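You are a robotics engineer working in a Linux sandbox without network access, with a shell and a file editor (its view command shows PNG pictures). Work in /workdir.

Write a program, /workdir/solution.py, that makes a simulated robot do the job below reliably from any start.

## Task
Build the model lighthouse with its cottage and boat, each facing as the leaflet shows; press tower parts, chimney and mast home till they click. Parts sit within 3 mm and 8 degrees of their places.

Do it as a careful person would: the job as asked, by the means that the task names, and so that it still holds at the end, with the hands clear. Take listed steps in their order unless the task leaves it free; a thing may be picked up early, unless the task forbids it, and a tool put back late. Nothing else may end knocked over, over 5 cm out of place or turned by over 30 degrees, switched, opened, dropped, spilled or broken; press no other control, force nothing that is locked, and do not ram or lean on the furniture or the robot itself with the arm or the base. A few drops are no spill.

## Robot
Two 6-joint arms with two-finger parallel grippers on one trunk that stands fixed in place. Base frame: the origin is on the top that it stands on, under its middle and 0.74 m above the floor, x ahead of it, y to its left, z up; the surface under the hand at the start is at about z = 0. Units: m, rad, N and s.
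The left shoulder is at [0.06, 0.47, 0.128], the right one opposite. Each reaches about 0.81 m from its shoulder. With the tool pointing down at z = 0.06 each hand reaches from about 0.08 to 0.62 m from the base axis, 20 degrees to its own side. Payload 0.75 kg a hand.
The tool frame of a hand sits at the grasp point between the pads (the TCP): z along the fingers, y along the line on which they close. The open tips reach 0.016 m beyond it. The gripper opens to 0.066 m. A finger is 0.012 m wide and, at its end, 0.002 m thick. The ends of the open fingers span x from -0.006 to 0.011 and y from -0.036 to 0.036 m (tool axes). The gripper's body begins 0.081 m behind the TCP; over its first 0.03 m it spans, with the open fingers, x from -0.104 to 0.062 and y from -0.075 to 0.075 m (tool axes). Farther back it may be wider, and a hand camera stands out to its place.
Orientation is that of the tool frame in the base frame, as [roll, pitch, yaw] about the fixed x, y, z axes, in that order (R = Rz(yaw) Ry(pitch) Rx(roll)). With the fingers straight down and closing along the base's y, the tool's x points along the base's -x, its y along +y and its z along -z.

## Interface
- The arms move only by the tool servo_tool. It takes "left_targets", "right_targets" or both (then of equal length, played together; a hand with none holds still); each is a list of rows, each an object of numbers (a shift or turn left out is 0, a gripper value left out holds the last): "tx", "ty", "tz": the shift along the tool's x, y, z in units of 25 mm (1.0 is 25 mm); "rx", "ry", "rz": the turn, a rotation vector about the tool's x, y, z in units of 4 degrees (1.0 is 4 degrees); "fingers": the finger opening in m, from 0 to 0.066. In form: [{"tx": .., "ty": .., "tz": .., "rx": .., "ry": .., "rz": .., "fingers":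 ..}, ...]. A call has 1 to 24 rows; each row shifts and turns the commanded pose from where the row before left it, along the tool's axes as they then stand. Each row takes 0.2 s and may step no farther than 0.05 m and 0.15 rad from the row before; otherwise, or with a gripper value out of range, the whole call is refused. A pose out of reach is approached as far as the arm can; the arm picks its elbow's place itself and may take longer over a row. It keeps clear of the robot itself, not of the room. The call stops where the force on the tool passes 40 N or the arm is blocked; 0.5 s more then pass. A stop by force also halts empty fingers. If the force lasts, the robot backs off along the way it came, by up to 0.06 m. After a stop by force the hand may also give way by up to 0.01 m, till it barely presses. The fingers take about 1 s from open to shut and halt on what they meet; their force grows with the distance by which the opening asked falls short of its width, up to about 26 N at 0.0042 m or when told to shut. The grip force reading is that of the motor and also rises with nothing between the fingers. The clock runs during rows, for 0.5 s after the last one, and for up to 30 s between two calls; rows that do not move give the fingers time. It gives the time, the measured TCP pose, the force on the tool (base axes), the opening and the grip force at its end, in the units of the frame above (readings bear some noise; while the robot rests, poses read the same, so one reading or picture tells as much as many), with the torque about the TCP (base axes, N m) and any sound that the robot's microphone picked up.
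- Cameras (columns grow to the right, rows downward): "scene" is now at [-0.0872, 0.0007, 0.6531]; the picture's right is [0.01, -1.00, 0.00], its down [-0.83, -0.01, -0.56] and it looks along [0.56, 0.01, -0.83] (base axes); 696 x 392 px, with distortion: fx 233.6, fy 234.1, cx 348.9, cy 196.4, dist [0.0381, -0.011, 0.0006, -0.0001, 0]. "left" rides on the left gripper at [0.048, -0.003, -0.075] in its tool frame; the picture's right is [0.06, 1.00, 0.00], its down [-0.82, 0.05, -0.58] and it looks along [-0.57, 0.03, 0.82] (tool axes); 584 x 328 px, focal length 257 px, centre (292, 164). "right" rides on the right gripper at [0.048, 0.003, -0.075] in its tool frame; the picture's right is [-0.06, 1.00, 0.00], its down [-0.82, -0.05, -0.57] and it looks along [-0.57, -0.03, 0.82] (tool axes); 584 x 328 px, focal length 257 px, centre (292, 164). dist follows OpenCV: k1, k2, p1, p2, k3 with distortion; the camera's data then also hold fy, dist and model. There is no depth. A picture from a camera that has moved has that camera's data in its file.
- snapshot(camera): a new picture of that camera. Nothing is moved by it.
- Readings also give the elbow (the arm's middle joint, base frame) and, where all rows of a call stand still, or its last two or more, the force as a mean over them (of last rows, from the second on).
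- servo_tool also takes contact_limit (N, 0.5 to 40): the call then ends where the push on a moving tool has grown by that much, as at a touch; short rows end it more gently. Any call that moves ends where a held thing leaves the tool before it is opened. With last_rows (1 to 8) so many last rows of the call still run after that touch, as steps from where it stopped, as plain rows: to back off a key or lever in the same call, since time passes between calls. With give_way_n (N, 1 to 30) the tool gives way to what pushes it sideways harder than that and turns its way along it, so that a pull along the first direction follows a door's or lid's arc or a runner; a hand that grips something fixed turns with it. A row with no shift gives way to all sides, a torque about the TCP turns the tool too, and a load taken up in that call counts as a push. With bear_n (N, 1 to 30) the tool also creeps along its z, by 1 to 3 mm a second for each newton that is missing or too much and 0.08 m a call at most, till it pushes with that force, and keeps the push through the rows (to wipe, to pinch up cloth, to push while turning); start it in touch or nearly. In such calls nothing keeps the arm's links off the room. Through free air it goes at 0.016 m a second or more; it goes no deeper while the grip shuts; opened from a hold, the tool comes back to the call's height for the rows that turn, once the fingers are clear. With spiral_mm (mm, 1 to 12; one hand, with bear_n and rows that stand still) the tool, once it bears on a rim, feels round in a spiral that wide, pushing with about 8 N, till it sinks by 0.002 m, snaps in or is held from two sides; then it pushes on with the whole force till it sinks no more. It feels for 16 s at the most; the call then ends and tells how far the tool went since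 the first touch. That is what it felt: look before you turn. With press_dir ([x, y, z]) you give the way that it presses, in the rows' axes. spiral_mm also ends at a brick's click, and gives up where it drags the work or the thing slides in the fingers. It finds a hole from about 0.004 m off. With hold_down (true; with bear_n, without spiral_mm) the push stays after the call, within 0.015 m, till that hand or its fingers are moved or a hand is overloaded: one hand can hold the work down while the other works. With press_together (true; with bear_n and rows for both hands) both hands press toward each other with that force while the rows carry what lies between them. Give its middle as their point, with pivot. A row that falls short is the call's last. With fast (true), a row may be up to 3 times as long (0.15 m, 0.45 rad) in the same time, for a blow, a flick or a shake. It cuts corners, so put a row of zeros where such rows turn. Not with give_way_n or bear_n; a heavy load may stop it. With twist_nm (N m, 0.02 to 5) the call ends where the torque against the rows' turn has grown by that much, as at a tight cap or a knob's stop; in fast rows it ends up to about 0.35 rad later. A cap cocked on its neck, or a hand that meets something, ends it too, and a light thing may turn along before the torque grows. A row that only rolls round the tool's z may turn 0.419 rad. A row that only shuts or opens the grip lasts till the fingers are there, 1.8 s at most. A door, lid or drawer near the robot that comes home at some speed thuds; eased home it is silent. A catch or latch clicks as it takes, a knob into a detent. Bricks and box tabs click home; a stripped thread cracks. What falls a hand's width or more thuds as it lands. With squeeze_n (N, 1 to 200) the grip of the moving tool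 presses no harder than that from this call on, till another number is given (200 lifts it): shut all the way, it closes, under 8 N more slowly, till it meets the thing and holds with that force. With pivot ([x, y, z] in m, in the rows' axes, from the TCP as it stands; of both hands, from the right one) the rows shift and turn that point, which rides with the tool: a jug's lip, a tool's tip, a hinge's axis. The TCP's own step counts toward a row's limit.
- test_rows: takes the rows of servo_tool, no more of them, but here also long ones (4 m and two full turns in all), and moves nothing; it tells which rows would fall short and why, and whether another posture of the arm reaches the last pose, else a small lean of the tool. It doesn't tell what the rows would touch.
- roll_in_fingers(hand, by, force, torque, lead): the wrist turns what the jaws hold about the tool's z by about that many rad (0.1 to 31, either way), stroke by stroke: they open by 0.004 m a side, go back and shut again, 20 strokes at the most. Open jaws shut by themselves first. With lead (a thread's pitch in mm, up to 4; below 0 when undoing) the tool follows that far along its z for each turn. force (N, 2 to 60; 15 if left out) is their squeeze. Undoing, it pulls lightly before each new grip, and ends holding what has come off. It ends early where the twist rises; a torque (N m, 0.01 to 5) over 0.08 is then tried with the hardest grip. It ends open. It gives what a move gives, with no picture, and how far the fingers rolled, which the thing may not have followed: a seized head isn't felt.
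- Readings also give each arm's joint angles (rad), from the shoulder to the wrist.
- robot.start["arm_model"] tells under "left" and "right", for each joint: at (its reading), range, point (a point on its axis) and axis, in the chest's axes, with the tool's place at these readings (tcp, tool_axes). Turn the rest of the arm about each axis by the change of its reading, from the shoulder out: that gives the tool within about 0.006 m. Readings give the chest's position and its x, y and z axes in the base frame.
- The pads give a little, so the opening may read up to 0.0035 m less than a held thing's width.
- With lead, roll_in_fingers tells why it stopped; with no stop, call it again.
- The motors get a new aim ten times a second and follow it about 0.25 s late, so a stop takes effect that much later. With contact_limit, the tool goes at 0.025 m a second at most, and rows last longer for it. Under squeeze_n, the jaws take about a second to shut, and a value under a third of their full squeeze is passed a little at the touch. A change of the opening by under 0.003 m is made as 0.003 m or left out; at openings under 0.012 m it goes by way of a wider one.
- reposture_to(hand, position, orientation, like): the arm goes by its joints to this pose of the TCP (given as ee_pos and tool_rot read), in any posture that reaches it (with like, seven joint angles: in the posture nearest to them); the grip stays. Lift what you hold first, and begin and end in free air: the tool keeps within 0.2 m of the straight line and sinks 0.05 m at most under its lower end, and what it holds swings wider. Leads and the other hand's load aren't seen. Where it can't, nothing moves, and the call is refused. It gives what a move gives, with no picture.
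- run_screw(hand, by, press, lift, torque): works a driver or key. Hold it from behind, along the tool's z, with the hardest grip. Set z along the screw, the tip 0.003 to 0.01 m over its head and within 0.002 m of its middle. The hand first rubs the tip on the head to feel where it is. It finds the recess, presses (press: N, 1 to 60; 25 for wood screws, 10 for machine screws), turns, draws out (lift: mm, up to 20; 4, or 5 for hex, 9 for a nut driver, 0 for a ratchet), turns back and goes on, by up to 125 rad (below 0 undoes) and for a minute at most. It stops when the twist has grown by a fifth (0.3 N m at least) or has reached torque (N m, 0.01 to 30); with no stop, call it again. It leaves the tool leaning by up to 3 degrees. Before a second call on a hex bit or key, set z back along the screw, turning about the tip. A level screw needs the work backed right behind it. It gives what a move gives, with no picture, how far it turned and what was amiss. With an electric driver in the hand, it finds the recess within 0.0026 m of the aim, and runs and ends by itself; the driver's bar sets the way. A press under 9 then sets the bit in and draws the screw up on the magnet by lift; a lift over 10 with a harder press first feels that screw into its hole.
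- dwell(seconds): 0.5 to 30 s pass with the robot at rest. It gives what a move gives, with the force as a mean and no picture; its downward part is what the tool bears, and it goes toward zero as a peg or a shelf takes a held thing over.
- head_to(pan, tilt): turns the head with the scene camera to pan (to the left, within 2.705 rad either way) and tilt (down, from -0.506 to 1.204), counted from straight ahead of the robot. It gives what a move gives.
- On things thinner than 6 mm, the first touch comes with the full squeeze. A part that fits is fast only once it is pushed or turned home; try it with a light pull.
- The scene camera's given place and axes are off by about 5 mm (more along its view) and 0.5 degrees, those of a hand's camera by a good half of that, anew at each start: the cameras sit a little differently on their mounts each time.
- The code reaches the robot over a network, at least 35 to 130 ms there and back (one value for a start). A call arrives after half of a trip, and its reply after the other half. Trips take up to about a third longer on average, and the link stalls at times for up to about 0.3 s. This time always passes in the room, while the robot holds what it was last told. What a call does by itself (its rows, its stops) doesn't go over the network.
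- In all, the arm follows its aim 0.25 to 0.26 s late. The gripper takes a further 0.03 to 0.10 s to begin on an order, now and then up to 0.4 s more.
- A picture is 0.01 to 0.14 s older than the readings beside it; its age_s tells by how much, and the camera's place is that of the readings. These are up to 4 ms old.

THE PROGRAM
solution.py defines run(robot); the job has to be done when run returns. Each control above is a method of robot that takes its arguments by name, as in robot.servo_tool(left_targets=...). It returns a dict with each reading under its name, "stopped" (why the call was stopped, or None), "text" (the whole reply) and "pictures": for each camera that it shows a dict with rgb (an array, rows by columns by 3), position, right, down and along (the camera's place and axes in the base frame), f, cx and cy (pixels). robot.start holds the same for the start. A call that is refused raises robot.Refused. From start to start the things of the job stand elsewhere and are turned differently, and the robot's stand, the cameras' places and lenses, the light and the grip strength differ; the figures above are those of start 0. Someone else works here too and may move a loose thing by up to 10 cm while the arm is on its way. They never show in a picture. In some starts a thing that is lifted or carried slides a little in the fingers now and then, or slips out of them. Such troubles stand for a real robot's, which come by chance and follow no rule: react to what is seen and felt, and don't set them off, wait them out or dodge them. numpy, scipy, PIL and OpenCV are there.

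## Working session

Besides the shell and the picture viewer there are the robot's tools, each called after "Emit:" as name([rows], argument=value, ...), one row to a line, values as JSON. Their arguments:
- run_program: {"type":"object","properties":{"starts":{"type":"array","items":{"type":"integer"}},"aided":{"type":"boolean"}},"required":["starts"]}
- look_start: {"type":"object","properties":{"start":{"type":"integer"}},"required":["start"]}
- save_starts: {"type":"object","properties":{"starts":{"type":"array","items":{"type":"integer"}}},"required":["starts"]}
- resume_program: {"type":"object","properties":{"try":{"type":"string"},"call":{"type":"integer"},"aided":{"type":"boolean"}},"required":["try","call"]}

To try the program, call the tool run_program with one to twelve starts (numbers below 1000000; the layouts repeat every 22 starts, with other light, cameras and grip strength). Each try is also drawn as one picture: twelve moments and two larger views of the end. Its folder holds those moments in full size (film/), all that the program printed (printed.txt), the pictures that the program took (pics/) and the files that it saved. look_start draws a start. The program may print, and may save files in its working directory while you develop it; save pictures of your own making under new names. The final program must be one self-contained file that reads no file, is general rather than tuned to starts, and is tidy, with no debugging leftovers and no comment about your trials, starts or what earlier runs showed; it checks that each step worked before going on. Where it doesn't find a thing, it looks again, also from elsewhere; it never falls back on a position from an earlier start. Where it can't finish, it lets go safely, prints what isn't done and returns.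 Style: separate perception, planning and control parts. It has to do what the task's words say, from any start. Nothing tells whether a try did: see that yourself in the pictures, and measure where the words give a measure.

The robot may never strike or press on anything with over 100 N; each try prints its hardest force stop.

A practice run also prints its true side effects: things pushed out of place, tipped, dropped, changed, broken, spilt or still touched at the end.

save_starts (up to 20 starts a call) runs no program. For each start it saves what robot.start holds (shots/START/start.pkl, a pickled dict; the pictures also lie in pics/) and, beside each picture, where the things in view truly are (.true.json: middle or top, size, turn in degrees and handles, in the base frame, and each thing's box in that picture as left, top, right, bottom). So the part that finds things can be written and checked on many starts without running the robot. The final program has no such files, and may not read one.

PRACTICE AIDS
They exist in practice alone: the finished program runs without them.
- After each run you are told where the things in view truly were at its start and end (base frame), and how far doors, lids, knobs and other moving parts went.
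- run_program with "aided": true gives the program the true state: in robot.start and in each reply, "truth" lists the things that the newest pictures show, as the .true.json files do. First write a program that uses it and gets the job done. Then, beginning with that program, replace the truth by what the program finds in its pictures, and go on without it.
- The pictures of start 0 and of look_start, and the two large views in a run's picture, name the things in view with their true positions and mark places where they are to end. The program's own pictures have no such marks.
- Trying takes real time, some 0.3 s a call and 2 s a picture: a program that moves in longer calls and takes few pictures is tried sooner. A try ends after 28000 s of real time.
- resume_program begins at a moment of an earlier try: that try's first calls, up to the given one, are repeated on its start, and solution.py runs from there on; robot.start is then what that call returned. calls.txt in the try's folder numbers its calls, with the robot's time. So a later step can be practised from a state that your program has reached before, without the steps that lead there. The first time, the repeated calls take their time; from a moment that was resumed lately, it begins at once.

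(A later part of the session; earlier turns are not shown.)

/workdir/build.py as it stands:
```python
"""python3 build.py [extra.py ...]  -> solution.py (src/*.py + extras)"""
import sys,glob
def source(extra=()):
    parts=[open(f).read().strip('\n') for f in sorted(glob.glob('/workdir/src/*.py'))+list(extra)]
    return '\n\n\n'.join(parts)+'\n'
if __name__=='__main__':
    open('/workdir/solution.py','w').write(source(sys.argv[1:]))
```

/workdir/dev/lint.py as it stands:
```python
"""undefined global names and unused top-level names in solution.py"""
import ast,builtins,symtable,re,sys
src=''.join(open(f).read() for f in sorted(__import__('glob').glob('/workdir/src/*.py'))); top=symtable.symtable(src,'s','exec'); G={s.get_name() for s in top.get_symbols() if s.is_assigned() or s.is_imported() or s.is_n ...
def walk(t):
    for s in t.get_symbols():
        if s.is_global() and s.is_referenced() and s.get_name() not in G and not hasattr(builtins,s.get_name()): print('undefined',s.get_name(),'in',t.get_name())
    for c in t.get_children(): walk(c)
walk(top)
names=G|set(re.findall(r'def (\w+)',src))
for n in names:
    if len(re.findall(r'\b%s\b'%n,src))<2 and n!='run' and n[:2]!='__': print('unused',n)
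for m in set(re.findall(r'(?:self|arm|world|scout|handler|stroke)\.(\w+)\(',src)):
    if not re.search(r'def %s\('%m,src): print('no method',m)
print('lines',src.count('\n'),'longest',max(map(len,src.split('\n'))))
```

Emit:
run_program(starts=[0,4,9,13], aided=true)

```text
start 0: the program ran to its end; ended at 55 s after 17 calls; force stops 0; side effects: none; picture: runs/040_start0/film.png
truly, at the start (base frame, m): model island middle [0.52, -0.01, 0.02], turned 90.0 degrees; model beacon middle [0.637, -0.3, 0.02], turned 91.0 degrees; model cottage middle [0.396, 0.059, 0.018], turned -36.0 degrees; cottage roof middle [0.422, 0.295, 0.023], turned -12.0 degrees; model fishing boat middle [0.528, 0.366, 0.018], turned -128.0 degrees; wheelhouse middle [0.603, 0.241, 0.014], turned -98.0 degrees; tower foot middle [0.441, -0.23, 0.028], turned 76.0 degrees; wide red tower ring middle [0.538, -0.384, 0.026], turned 91.0 degrees; wide white tower ring middle [0.631, -0.223, 0.026], turned 91.0 degrees; narrow red tower ring middle [0.532, -0.299, 0.026], turned 91.0 degrees; narrow white tower ring middle [0.638, -0.378, 0.026], turned 91.0 degrees; tower gallery middle [0.438, -0.385, 0.015], turned 91.0 degrees; lantern glass middle [0.437, -0.305, 0.023], turned 91.0 degrees; lantern dome middle [0.536, -0.219, 0.024], turned 91.0 degrees; model chimney middle [0.684, 0.086, 0.007], turned -141.0 degrees; model mast middle [0.627, 0.204, 0.036], turned 89.0 degrees
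truly, at the end (base frame, m): model island middle [0.52, -0.01, 0.02], turned 90.0 degrees; model beacon middle [0.637, -0.3, 0.02], turned 91.0 degrees; model cottage middle [0.396, 0.059, 0.018], turned -36.0 degrees; cottage roof middle [0.422, 0.295, 0.023], turned -12.0 degrees; model fishing boat middle [0.528, 0.366, 0.018], turned -128.0 degrees; wheelhouse middle [0.603, 0.241, 0.014], turned -98.0 degrees; tower foot middle [0.441, -0.23, 0.028], turned 76.0 degrees; wide red tower ring middle [0.538, -0.384, 0.026], turned 91.0 degrees; wide white tower ring middle [0.631, -0.223, 0.026], turned 91.0 degrees; narrow red tower ring middle [0.532, -0.299, 0.026], turned 91.0 degrees; narrow white tower ring middle [0.638, -0.378, 0.026], turned 91.0 degrees; tower gallery middle [0.438, -0.385, 0.015], turned 91.0 degrees; lantern glass middle [0.437, -0.305, 0.023], turned 91.0 degrees; lantern dome middle [0.536, -0.219, 0.024], turned 91.0 degrees; model chimney middle [0.684, 0.086, 0.007], turned -141.0 degrees; model mast middle [0.627, 0.204, 0.036], turned 89.0 degrees
[ WARN:0@63.868] global loadsave.cpp:1063 imwrite_ Unsupported depth image for selected encoder is fallbacked to CV_8U.

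start 4: the program ran to its end; ended at 56 s after 17 calls; force stops 0; side effects: none; picture: runs/040_start4/film.png
truly, at the start (base frame, m): model island middle [0.446, -0.046, 0.02], turned -93.0 degrees; model beacon middle [0.642, -0.357, 0.02], turned 88.0 degrees; model cottage middle [0.459, 0.157, 0.022], turned 10.0 degrees; cottage roof middle [0.667, 0.23, 0.023], turned -68.0 degrees; model fishing boat middle [0.57, 0.306, 0.018], turned 130.0 degrees; wheelhouse middle [0.465, 0.257, 0.014], turned -128.0 degrees; tower foot middle [0.45, -0.278, 0.028], turned 73.0 degrees; wide red tower ring middle [0.539, -0.436, 0.026], turned 88.0 degrees; wide white tower ring middle [0.64, -0.28, 0.026], turned 88.0 degrees; narrow red tower ring middle [0.537, -0.351, 0.026], turned 88.0 degrees; narrow white tower ring middle [0.639, -0.435, 0.026], turned 88.0 degrees; tower gallery middle [0.439, -0.433, 0.015], turned 88.0 degrees; lantern glass middle [0.442, -0.353, 0.023], turned 88.0 degrees; lantern dome middle [0.545, -0.271, 0.024], turned 88.0 degrees; model chimney middle [0.708, 0.067, 0.007], turned -155.0 degrees; model mast middle [0.64, 0.16, 0.036], turned 90.0 degrees
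truly, at the end (base frame, m): model island middle [0.446, -0.046, 0.02], turned -93.0 degrees; model beacon middle [0.642, -0.357, 0.02], turned 88.0 degrees; model cottage middle [0.459, 0.157, 0.022], turned 10.0 degrees; cottage roof middle [0.667, 0.23, 0.023], turned -68.0 degrees; model fishing boat middle [0.57, 0.306, 0.018], turned 130.0 degrees; wheelhouse middle [0.465, 0.257, 0.014], turned -128.0 degrees; tower foot middle [0.45, -0.278, 0.028], turned 73.0 degrees; wide red tower ring middle [0.539, -0.436, 0.026], turned 88.0 degrees; wide white tower ring middle [0.64, -0.28, 0.026], turned 88.0 degrees; narrow red tower ring middle [0.537, -0.351, 0.026], turned 88.0 degrees; narrow white tower ring middle [0.639, -0.435, 0.026], turned 88.0 degrees; tower gallery middle [0.439, -0.433, 0.015], turned 88.0 degrees; lantern glass middle [0.442, -0.353, 0.023], turned 88.0 degrees; lantern dome middle [0.545, -0.271, 0.024], turned 88.0 degrees; model chimney middle [0.708, 0.067, 0.007], turned -155.0 degrees; model mast middle [0.64, 0.16, 0.036], turned 90.0 degrees
[ WARN:0@66.521] global loadsave.cpp:1063 imwrite_ Unsupported depth image for selected encoder is fallbacked to CV_8U.

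start 9: the program ran to its end; ended at 52 s after 17 calls; force stops 0; side effects: none; picture: runs/040_start9/film.png
truly, at the start (base frame, m): model island middle [0.516, -0.018, 0.02], turned 14.0 degrees; model beacon middle [0.631, -0.293, 0.02], turned 95.0 degrees; model cottage middle [0.449, 0.21, 0.022], turned 99.0 degrees; cottage roof middle [0.432, 0.348, 0.023], turned -93.0 degrees; model fishing boat middle [0.531, 0.311, 0.018], turned 0.0 degrees; wheelhouse middle [0.632, 0.236, 0.014], turned 97.0 degrees; tower foot middle [0.431, -0.237, 0.028], turned 80.0 degrees; wide red tower ring middle [0.539, -0.384, 0.026], turned 95.0 degrees; wide white tower ring middle [0.62, -0.217, 0.026], turned 95.0 degrees; narrow red tower ring middle [0.527, -0.3, 0.026], turned 95.0 degrees; narrow white tower ring middle [0.638, -0.371, 0.026], turned 95.0 degrees; tower gallery middle [0.439, -0.392, 0.015], turned 95.0 degrees; lantern glass middle [0.432, -0.312, 0.023], turned 95.0 degrees; lantern dome middle [0.525, -0.219, 0.024], turned 95.0 degrees; model chimney middle [0.601, 0.11, 0.007], turned -58.0 degrees; model mast middle [0.644, 0.206, 0.036], turned 89.0 degrees
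truly, at the end (base frame, m): model island middle [0.516, -0.018, 0.02], turned 14.0 degrees; model beacon middle [0.631, -0.293, 0.02], turned 95.0 degrees; model cottage middle [0.449, 0.21, 0.022], turned 99.0 degrees; cottage roof middle [0.432, 0.348, 0.023], turned -93.0 degrees; model fishing boat middle [0.531, 0.311, 0.018], turned 0.0 degrees; wheelhouse middle [0.632, 0.236, 0.014], turned 97.0 degrees; tower foot middle [0.431, -0.237, 0.028], turned 80.0 degrees; wide red tower ring middle [0.539, -0.384, 0.026], turned 95.0 degrees; wide white tower ring middle [0.62, -0.217, 0.026], turned 95.0 degrees; narrow red tower ring middle [0.527, -0.3, 0.026], turned 95.0 degrees; narrow white tower ring middle [0.638, -0.371, 0.026], turned 95.0 degrees; tower gallery middle [0.439, -0.392, 0.015], turned 95.0 degrees; lantern glass middle [0.432, -0.312, 0.023], turned 95.0 degrees; lantern dome middle [0.525, -0.219, 0.024], turned 95.0 degrees; model chimney middle [0.601, 0.11, 0.007], turned -58.0 degrees; model mast middle [0.644, 0.206, 0.036], turned 89.0 degrees
[ WARN:0@61.097] global loadsave.cpp:1063 imwrite_ Unsupported depth image for selected encoder is fallbacked to CV_8U.

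start 13: the program ran to its end; ended at 49 s after 17 calls; force stops 0; side effects: none; picture: runs/040_start13/film.png
truly, at the start (base frame, m): model island middle [0.503, 0.001, 0.02], turned -18.0 degrees; model beacon middle [0.631, -0.28, 0.02], turned 90.0 degrees; model cottage middle [0.577, 0.206, 0.022], turned 106.0 degrees; cottage roof middle [0.442, 0.284, 0.023], turned 57.0 degrees; model fishing boat middle [0.58, 0.369, 0.018], turned -112.0 degrees; wheelhouse middle [0.611, 0.294, 0.014], turned -166.0 degrees; tower foot middle [0.436, -0.208, 0.028], turned 75.0 degrees; wide red tower ring middle [0.532, -0.363, 0.026], turned 90.0 degrees; wide white tower ring middle [0.626, -0.203, 0.026], turned 90.0 degrees; narrow red tower ring middle [0.526, -0.278, 0.026], turned 90.0 degrees; narrow white tower ring middle [0.632, -0.358, 0.026], turned 90.0 degrees; tower gallery middle [0.432, -0.363, 0.015], turned 90.0 degrees; lantern glass middle [0.432, -0.283, 0.023], turned 90.0 degrees; lantern dome middle [0.531, -0.198, 0.024], turned 90.0 degrees; model chimney middle [0.667, 0.156, 0.011], turned 6.0 degrees; model mast middle [0.64, 0.21, 0.036], turned 90.0 degrees
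truly, at the end (base frame, m): model island middle [0.503, 0.001, 0.02], turned -18.0 degrees; model beacon middle [0.631, -0.28, 0.02], turned 90.0 degrees; model cottage middle [0.577, 0.206, 0.022], turned 106.0 degrees; cottage roof middle [0.442, 0.284, 0.023], turned 57.0 degrees; model fishing boat middle [0.58, 0.369, 0.018], turned -112.0 degrees; wheelhouse middle [0.611, 0.294, 0.014], turned -166.0 degrees; tower foot middle [0.436, -0.208, 0.028], turned 75.0 degrees; wide red tower ring middle [0.532, -0.363, 0.026], turned 90.0 degrees; wide white tower ring middle [0.626, -0.203, 0.026], turned 90.0 degrees; narrow red tower ring middle [0.526, -0.278, 0.026], turned 90.0 degrees; narrow white tower ring middle [0.632, -0.358, 0.026], turned 90.0 degrees; tower gallery middle [0.432, -0.363, 0.015], turned 90.0 degrees; lantern glass middle [0.432, -0.283, 0.023], turned 90.0 degrees; lantern dome middle [0.531, -0.198, 0.024], turned 90.0 degrees; model chimney middle [0.667, 0.156, 0.011], turned 6.0 degrees; model mast middle [0.64, 0.21, 0.036], turned 90.0 degrees
[ WARN:0@51.494] global loadsave.cpp:1063 imwrite_ Unsupported depth image for selected encoder is fallbacked to CV_8U.
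```

```bash
cd /workdir && ls runs | tail -8 && export OMP_NUM_THREADS=1 OPENBLAS_NUM_THREADS=1 && python3 - <<'E'
import cv2, numpy as np
ims=[cv2.imread(f'runs/040_start{s}/leaf.png') for s in (0,4,9,13)]
print([None if i is None else i.shape for i in ims])
ims=[i for i in ims if i is not None]
h=max(i.shape[0] for i in ims); w=max(i.shape[1] for i in ims)
ims=[cv2.copyMakeBorder(i,0,h-i.shape[0],0,w-i.shape[1],cv2.BORDER_CONSTANT) for i in ims]
while len(ims)<4: ims.append(np.zeros_like(ims[0]))
cv2.imwrite('pics/leaf4.png',np.vstack([np.hstack(ims[:2]),np.hstack(ims[2:])]))
E
python3 build.py && python3 dev/lint.py; wc solution.py
```

```text
039_start60
039_start61
039_start63
039_start64
040_start0
040_start13
040_start4
040_start9
[(443, 629, 3), (443, 629, 3), (443, 629, 3), (443, 629, 3)]
lines 2848 longest 145
  2874  17763 148337 solution.py
```

View /workdir/pics/leaf4.png

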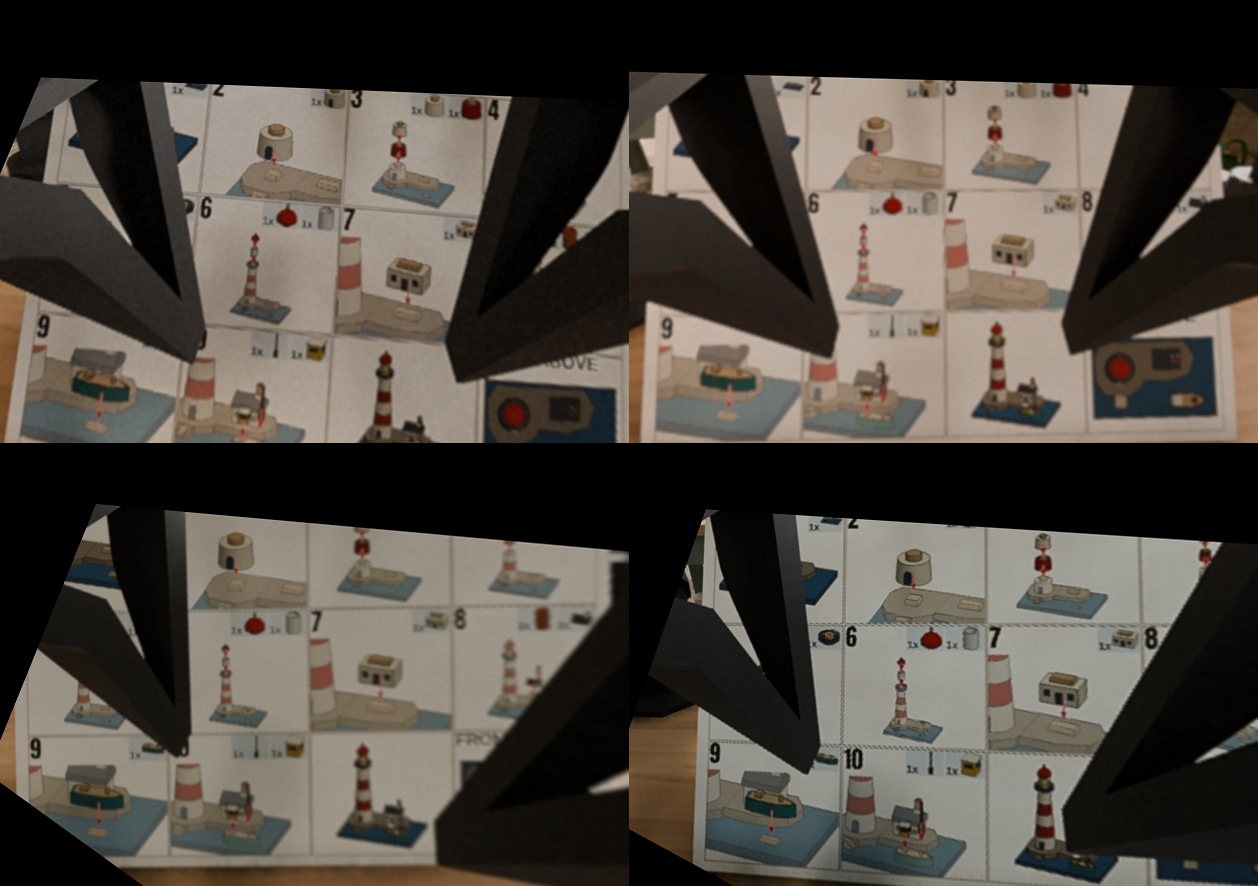

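```bash
cd /workdir && cat dev/x5.py | head -120 && python3 build.py dev/x5.py && df -h /workdir | tail -1
```

```text
CAP=3000; CAP_S=12000
exec(open('/workdir/dev/x_trace.py').read())
/dev/vda        252G   13G   69G  16% /
```

```bash
cd /workdir && cat build.py; cat dev/x_trace.py; tail -5 solution.py
```

```text
"""python3 build.py [extra.py ...]  -> solution.py (src/*.py + extras)"""
import sys,glob
def source(extra=()):
    parts=[open(f).read().strip('\n') for f in sorted(glob.glob('/workdir/src/*.py'))+list(extra)]
    return '\n\n\n'.join(parts)+'\n'
if __name__=='__main__':
    open('/workdir/solution.py','w').write(source(sys.argv[1:]))
# tracing wrapper round the real program: log.txt (details), short prints, overlay pictures v###.jpg, checkpoints ck####.pkl
exec(open('/workdir/dev/aid.py').read())
import sys,pickle,time,traceback,os,io
LOG=open('log.txt','w',buffering=1)
def log(*a): print(*a,file=LOG)
CAP=globals().get('CAP',1700); CAP_S=globals().get('CAP_S',4000); T0=time.time(); RESUME=globals().get('RESUME'); HOOK=globals().get('HOOK'); FIX=globals().get('FIX')
class Spy:
    def __init__(s,robot):
        s.robot,s.start,s.Refused,s.truth,s.n,s.log=robot,robot.start,robot.Refused,{},0,[]; s.see(robot.start)
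    def see(s,r):
        for t in r.get('truth') or []:
            if t['name'] in TRUE: s.truth[TRUE[t['name']]]=dict(t,n=s.n)
    def __getattr__(s,name):
        def call(**kw):
            if s.n>CAP or time.time()-T0>CAP_S: raise SystemError('dev cap')
            try: r=getattr(s.robot,name)(**kw)
            except s.Refused as e: log('REFUSED',s.n,name,e); s.log.append((name,kw,None)); raise
            s.n+=1; s.see(r); s.log.append((name,kw,{k:v for k,v in r.items() if k!='text'} if KEEP else None))
            if r.get('stopped') or r.get('heard'): log('  !!',s.n,(r.get('stopped') or '')[:150],r.get('heard',''))
            return r
        return call
KEEP=True; SPY=None
class Pk(pickle.Pickler):
    def persistent_id(s,o):
        if isinstance(o,Kind): return 'kind:'+o.name
        if isinstance(o,Spy): return 'robot:'
        if isinstance(o,type) and globals().get(o.__name__) is o and o.__name__ not in('Counter','Rotation'): return 'class:'+o.__name__
class Upk(pickle.Unpickler):
    def persistent_load(s,p):
        a,b=p.split(':'); return KINDS[b] if a=='kind' else SPY if a=='robot' else globals()[b]
JOB=[]
def checkpoint(job):
    JOB[:]=[job]
    with open('ck%04d.pkl'%SPY.n,'wb') as f: Pk(f).dump(job)
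def short(n): return n if ' ' not in n else ''.join(x[0] for x in n.split())
def wrap_method(cls,name,before=None,after=None):
    f=getattr(cls,name)
    def g(self,*a,**k):
        if before: before(self,*a,**k)
        r=f(self,*a,**k)
        if after: after(self,r,*a,**k)
        return r
    setattr(cls,name,g)
def true_rel(w,name):
    """error of the estimate, judged from the island"""
    T=SPY.truth
    if name not in T or T[name]['n']!=SPY.n or 'island' not in T: return ''
    k=KINDS[name]; P=inverse(w.things['island'].placed())@w.things[name].placed(); Q=inverse(true_pose(T['island']))
    e=apply(P,k.mesh.middle)-apply(Q,T[name]['centre'])
    if isinstance(w.things[name].parent,Tool) and k.on!='island' and k.on in T and T[k.on]['n']==SPY.n and w.things[k.on].home:
        e=e-(apply(inverse(w.things['island'].placed()),w.things[k.on].middle())-apply(Q,T[k.on]['centre']))
    return ' err[%s]'%' '.join('%.1f'%v for v in true_pose(T['island'])[:3,:3]@e/MM)+(' yaw %.0f'%np.degrees(wrap(heading(P)-heading(Q)-T[name]['yaw']*DEG)))*(not k.round)+' tilt %d/%.0f'%(T[name]['tilt'],np.degrees(np.arccos(np.clip(P[2,2],-1,1))))
FOCUS=[None]
def after_look(s,shot,arm,things,shifted=()):
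    w=s.world; f=FOCUS[0]
    log('  look',SPY.n,arm.side[0],' '.join('%s %.2f%s'%(short(k)[:5],v,'!'*(w.things[k] in shot.absent)) for k,v in shot.qualities.items()),true_rel(w,f.name) if f is not None and not f.lost else '')
    B=w.bodies(); cv2.imwrite('v%04d.jpg'%SPY.n,label(draw(shot.view,B,[i for i,t in enumerate(w.present()) if t.name in shot.qualities],s=1.5),'%d %s'%(SPY.n,f.name if f else '')),[1,88])
wrap_method(Scout,'look',after=after_look)
def state(arm,tag):
    r=arm.reply; s=arm.side; f=FOCUS[0]; w=arm.world; x=''
    if f is not None and f.parent is arm.tool and w.knows(f.kind.on):
        m=w.misfit(f); d=m[:3]/MM
        if norm(d)<60: x=' rel[%.1f %.1f %.1f] tilt %.1f'%(*d,norm(m[3:5])/DEG)
    h=JOB[0].handler if JOB else None
    if isinstance(h,Presser) and norm(h.miss())<.03: x=' rel[%.1f %.1f %.1f]'%tuple(h.miss()/MM)
    log('   ',SPY.n,tag,'e[%.1f %.1f %.1f]'%tuple(arm.error()/MM),'lag',' '.join('%d'%v for v in (arm.commanded()-arm.tool.joints)*1e3),'F %.0f %.0f %.0f'%tuple(r[s+'_contact_force']),'op %.1f'%(r[s+'_opening']/MM),x)
wrap_method(Arm,'creep',after=lambda a,r,*x,**k:state(a,'creep' if k.get('upright',True) else 'lower'))
wrap_method(Arm,'command_to',after=lambda a,r,*x:state(a,'cmd') if sys._getframe(2).f_code.co_name not in('creep','send') else 0)
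wrap_method(Arm,'grip',after=lambda a,r,*x:state(a,'grip'))
wrap_method(Arm,'travel',after=lambda a,r,*x:state(a,'travel'))
def begin(tag):
    def f(h,*a):
        FOCUS[0]=h.thing; m=h.move; T=(m.source if tag=='pick' else m.target)@m.hold.tool
        log('==',SPY.n,tag,h.thing.name,m.side,'top' if isinstance(h,Presser) else 'exact' if m.hold.exact else 'pinch','w%.0f'%(m.hold.width/MM),'lean %.0f'%np.degrees(np.arctan2(-T[2,0],-T[2,2])),'at',T[:3,3].round(3),'q',h.arm.tool.joints_for(T).round(2))
    return f
for nm in('grasp','fit','set_down'): wrap_method(Handler,nm,before=begin('pick' if nm=='grasp' else nm))
wrap_method(Handler,'back_off',before=lambda h:log('==',SPY.n,'back off'))
wrap_method(Handler,'press',after=lambda h,r,*a:log('  pressed',h.miss()/MM))
wrap_method(World,'sits',after=lambda w,r,t,*a:0 if a else log('  sits',t.name,r,six(w.misfit(t))))
wrap_method(Scout,'accept',before=lambda s,t:log('  accept',six(s.world.misfit(t)),'owed',s.world.undone(t)))
def ins(s,t): FOCUS[0]=t; log('==',SPY.n,'inspect',t.name)
wrap_method(Scout,'inspect',before=ins,after=lambda s,r,t:log('  examined',t.examined,six(s.world.misfit(t))))
wrap_method(Stroke,'push',after=lambda s,r,f,b,*a:state(s.arm,('press%d' if sys._getframe(2).f_code.co_name=='press' else 'lower%d')%f))
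wrap_method(Stroke,'lift',after=lambda s,r,f:state(s.arm,'lift'))
def ex(s,t,*a): FOCUS[0]=t; log('==',SPY.n,'examine',t.name,t.middle().round(3))
wrap_method(Scout,'examine',before=ex,after=lambda s,r,t,*a:log('  examined',t.examined,true_rel(s.world,t.name) if t.examined else ''))
def se(s,*a):
    m=[k.name for k in PARTS if not s.world.knows(k.name)]
    if m: log('==',SPY.n,'search',m)
wrap_method(Scout,'search',before=se)
wrap_method(Scout,'survey_table',before=lambda s:log('==',SPY.n,'survey_table'))
wrap_method(Job,'step',before=lambda j,k:checkpoint(j))
wrap_method(Job,'press_again',before=lambda j,t:log('==',SPY.n,'press again',t.name))
wrap_method(Scout,'review',before=lambda s:log('==',SPY.n,'review'))
_identify=identify
def identify(*a):
    r=_identify(*a); log('  identified',' '.join('%s %.2f'%(short(t.name),v) for t,v in r.items())); return r
_recognise=recognise
def recognise(w,v,t,p):
    r=_recognise(w,v,t,p); log('  recognised %.2f'%r,not t.lost); return r
_facings=facings
def facings(*a):
    P,sc=_facings(*a); far=np.abs(wrap((np.arange(len(sc))-sc.argmax())*2*np.pi/len(sc)))>.22; log('  facings best',sc.argmax(),'margin %.0f'%-sc[far].max()); return P,sc
_init=Trouble.__init__
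def init(self,*a): _init(self,*a); log('TROUBLE',SPY.n,str(self)[:200])
Trouble.__init__=init
if RESUME:
    def _resume(job,robot):
        job.__dict__.update(Upk(open('/workdir/runs/%s/ck%04d.pkl'%RESUME,'rb')).load().__dict__); SPY.n=RESUME[1]; job.prepare=lambda:job.__dict__.pop('prepare'); FIX and FIX(job)
    Job.__init__=_resume
if HOOK: HOOK()
_run=run
def run(robot):
    global SPY,T0
    SPY=Spy(robot); t=T0=time.time()
    try: _run(SPY)
    except Exception: log(traceback.format_exc()); print(traceback.format_exc()[-300:])
    finally:
        print('calls',SPY.n,'real %.0f'%(time.time()-t))
        if KEEP:
            b=pickle.dumps((SPY.start,SPY.log))
            for i in range(0,len(b),35000000): open('log.pk%02d'%(i//35000000),'wb').write(b[i:i+35000000])
        job.wind_up()


CAP=3000; CAP_S=12000
exec(open('/workdir/dev/x_trace.py').read())
```

```bash
cd /workdir && python3 build.py && tail -20 solution.py && grep -n "open(" solution.py | head
```

```text
            print(f"Not done: {self.unheard} of the joints gave no click.")
        if self.pending():
            print("Not done: " + ", ".join(kind.name for kind in self.pending()) + ".")
        elif not self.unheard:
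            print("The model is built.")

    def put_away(self):
        self.handler.move = plan_onward(self.world, self.handler.move, False)
        self.handler.set_down()


def run(robot):
    job = Job(robot)
    try:
        job.prepare()
        job.build()
    except GiveUp as reason:
        print(f"Giving up: {reason}.")
    finally:
        job.wind_up()
```

Emit:
run_program(starts=[66,67])

```text
start 66: the program ran to its end; ended at 1616 s after 1337 calls; force stops 0; side effects: none; picture: runs/041_start66/film.png
truly, at the start (base frame, m): model island middle [0.52, -0.01, 0.02], turned 90.0 degrees; model beacon middle [0.637, -0.3, 0.02], turned 91.0 degrees; model cottage middle [0.396, 0.059, 0.018], turned -36.0 degrees; cottage roof middle [0.422, 0.295, 0.023], turned -12.0 degrees; model fishing boat middle [0.528, 0.366, 0.018], turned -128.0 degrees; wheelhouse middle [0.603, 0.241, 0.014], turned -98.0 degrees; tower foot middle [0.441, -0.23, 0.028], turned 76.0 degrees; wide red tower ring middle [0.538, -0.384, 0.026], turned 91.0 degrees; wide white tower ring middle [0.631, -0.223, 0.026], turned 91.0 degrees; narrow red tower ring middle [0.532, -0.299, 0.026], turned 91.0 degrees; narrow white tower ring middle [0.638, -0.378, 0.026], turned 91.0 degrees; tower gallery middle [0.438, -0.385, 0.015], turned 91.0 degrees; lantern glass middle [0.437, -0.305, 0.023], turned 91.0 degrees; lantern dome middle [0.536, -0.219, 0.024], turned 91.0 degrees; model chimney middle [0.684, 0.086, 0.007], turned -141.0 degrees; model mast middle [0.627, 0.204, 0.036], turned 89.0 degrees
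truly, at the end (base frame, m): model island middle [0.52, -0.01, 0.02], turned 90.0 degrees; model cottage middle [0.485, 0.016, 0.047], turned 90.0 degrees; cottage roof middle [0.485, 0.017, 0.077], turned 90.0 degrees; model fishing boat middle [0.562, 0.055, 0.03], turned 90.0 degrees; wheelhouse middle [0.562, 0.036, 0.044], turned 90.0 degrees; tower foot middle [0.502, -0.076, 0.054], turned 90.0 degrees; wide red tower ring middle [0.502, -0.076, 0.09], turned 130.0 degrees; wide white tower ring middle [0.502, -0.076, 0.124], turned 109.0 degrees; narrow red tower ring middle [0.502, -0.076, 0.158], turned 88.0 degrees; narrow white tower ring middle [0.502, -0.076, 0.193], turned 112.0 degrees; tower gallery middle [0.502, -0.076, 0.216], turned 73.0 degrees; lantern glass middle [0.502, -0.076, 0.238], turned 39.0 degrees; lantern dome middle [0.502, -0.076, 0.27], turned 65.0 degrees; model chimney middle [0.485, 0.034, 0.095], turned -174.0 degrees; model mast middle [0.562, 0.068, 0.066], turned 69.0 degrees; blue t-shirt middle [0.301, -0.555, 0.039], its own corners (two of the hem, then the upper outer ends) [[0.297, -0.478, 0.007], [0.328, -0.561, 0.002], [0.201, -0.575, 0.001], [0.373, -0.499, 0.003]], the middle of its top edge [0.226, -0.616, 0.007], 15% lying open
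The model is built.

start 67: the program ran to its end; ended at 1471 s after 1145 calls; force stops 0; side effects: none; picture: runs/041_start67/film.png
truly, at the start (base frame, m): model island middle [0.506, 0.002, 0.02], turned 94.0 degrees; model beacon middle [0.651, -0.278, 0.02], turned 97.0 degrees; model cottage middle [0.587, 0.195, 0.022], turned -168.0 degrees; cottage roof middle [0.493, 0.344, 0.023], turned 55.0 degrees; model fishing boat middle [0.576, 0.365, 0.018], turned 53.0 degrees; wheelhouse middle [0.635, 0.374, 0.014], turned 168.0 degrees; tower foot middle [0.448, -0.23, 0.028], turned 82.0 degrees; wide red tower ring middle [0.561, -0.372, 0.026], turned 97.0 degrees; wide white tower ring middle [0.636, -0.202, 0.026], turned 97.0 degrees; narrow red tower ring middle [0.546, -0.288, 0.026], turned 97.0 degrees; narrow white tower ring middle [0.66, -0.355, 0.026], turned 97.0 degrees; tower gallery middle [0.462, -0.384, 0.015], turned 97.0 degrees; lantern glass middle [0.452, -0.305, 0.023], turned 97.0 degrees; lantern dome middle [0.541, -0.208, 0.024], turned 97.0 degrees; model chimney middle [0.393, 0.086, 0.007], turned 103.0 degrees; model mast middle [0.64, 0.21, 0.036], turned 90.0 degrees
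truly, at the end (base frame, m): model island middle [0.506, 0.002, 0.02], turned 94.0 degrees; model cottage middle [0.469, 0.026, 0.047], turned 94.0 degrees; cottage roof middle [0.469, 0.026, 0.077], turned 94.0 degrees; model fishing boat middle [0.544, 0.069, 0.03], turned 94.0 degrees; wheelhouse middle [0.545, 0.05, 0.044], turned 94.0 degrees; tower foot middle [0.492, -0.065, 0.054], turned 94.0 degrees; wide red tower ring middle [0.492, -0.065, 0.09], turned 126.0 degrees; wide white tower ring middle [0.492, -0.065, 0.124], turned 121.0 degrees; narrow red tower ring middle [0.492, -0.065, 0.158], turned 120.0 degrees; narrow white tower ring middle [0.492, -0.065, 0.192], turned 130.0 degrees; tower gallery middle [0.492, -0.065, 0.215], turned 60.0 degrees; lantern glass middle [0.492, -0.065, 0.238], turned 32.0 degrees; lantern dome middle [0.492, -0.065, 0.27], turned 81.0 degrees; model chimney middle [0.468, 0.043, 0.095], turned 126.0 degrees; model mast middle [0.543, 0.082, 0.066], turned 65.0 degrees; blue t-shirt middle [0.301, -0.555, 0.039], its own corners (two of the hem, then the upper outer ends) [[0.297, -0.478, 0.007], [0.328, -0.561, 0.002], [0.201, -0.575, 0.001], [0.373, -0.499, 0.003]], the middle of its top edge [0.226, -0.616, 0.007], 15% lying open
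The model is built.
```

View /workdir/runs/041_start66/film.png

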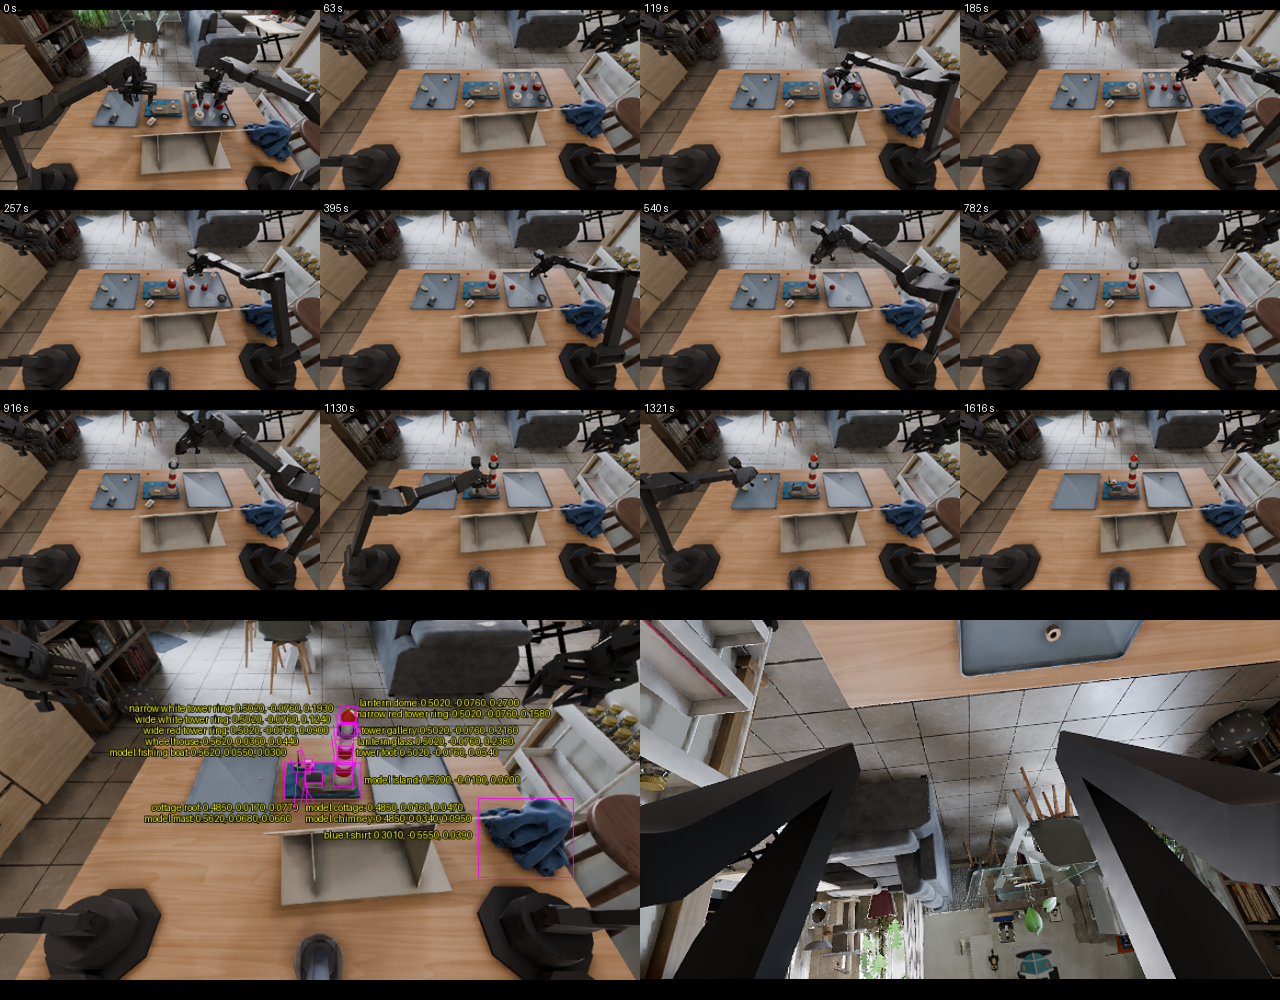

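```bash
cd /workdir && ls runs/041_start66 runs/041_start66/film && cat runs/041_start66/printed.txt runs/041_start67/printed.txt && md5sum solution.py && cp solution.py dev/solution_041.py
```

```text
runs/041_start66:
calls.txt
film
film.png
pics
printed.txt
solution.py

runs/041_start66/film:
00_0s.png
01_63s.png
02_119s.png
03_185s.png
04_257s.png
05_395s.png
06_540s.png
07_782s.png
08_916s.png
09_1130s.png
10_1321s.png
11_1616s.png
The model is built.
The model is built.
fd33fa85d56a1688146aff89a0442fff  solution.py
```

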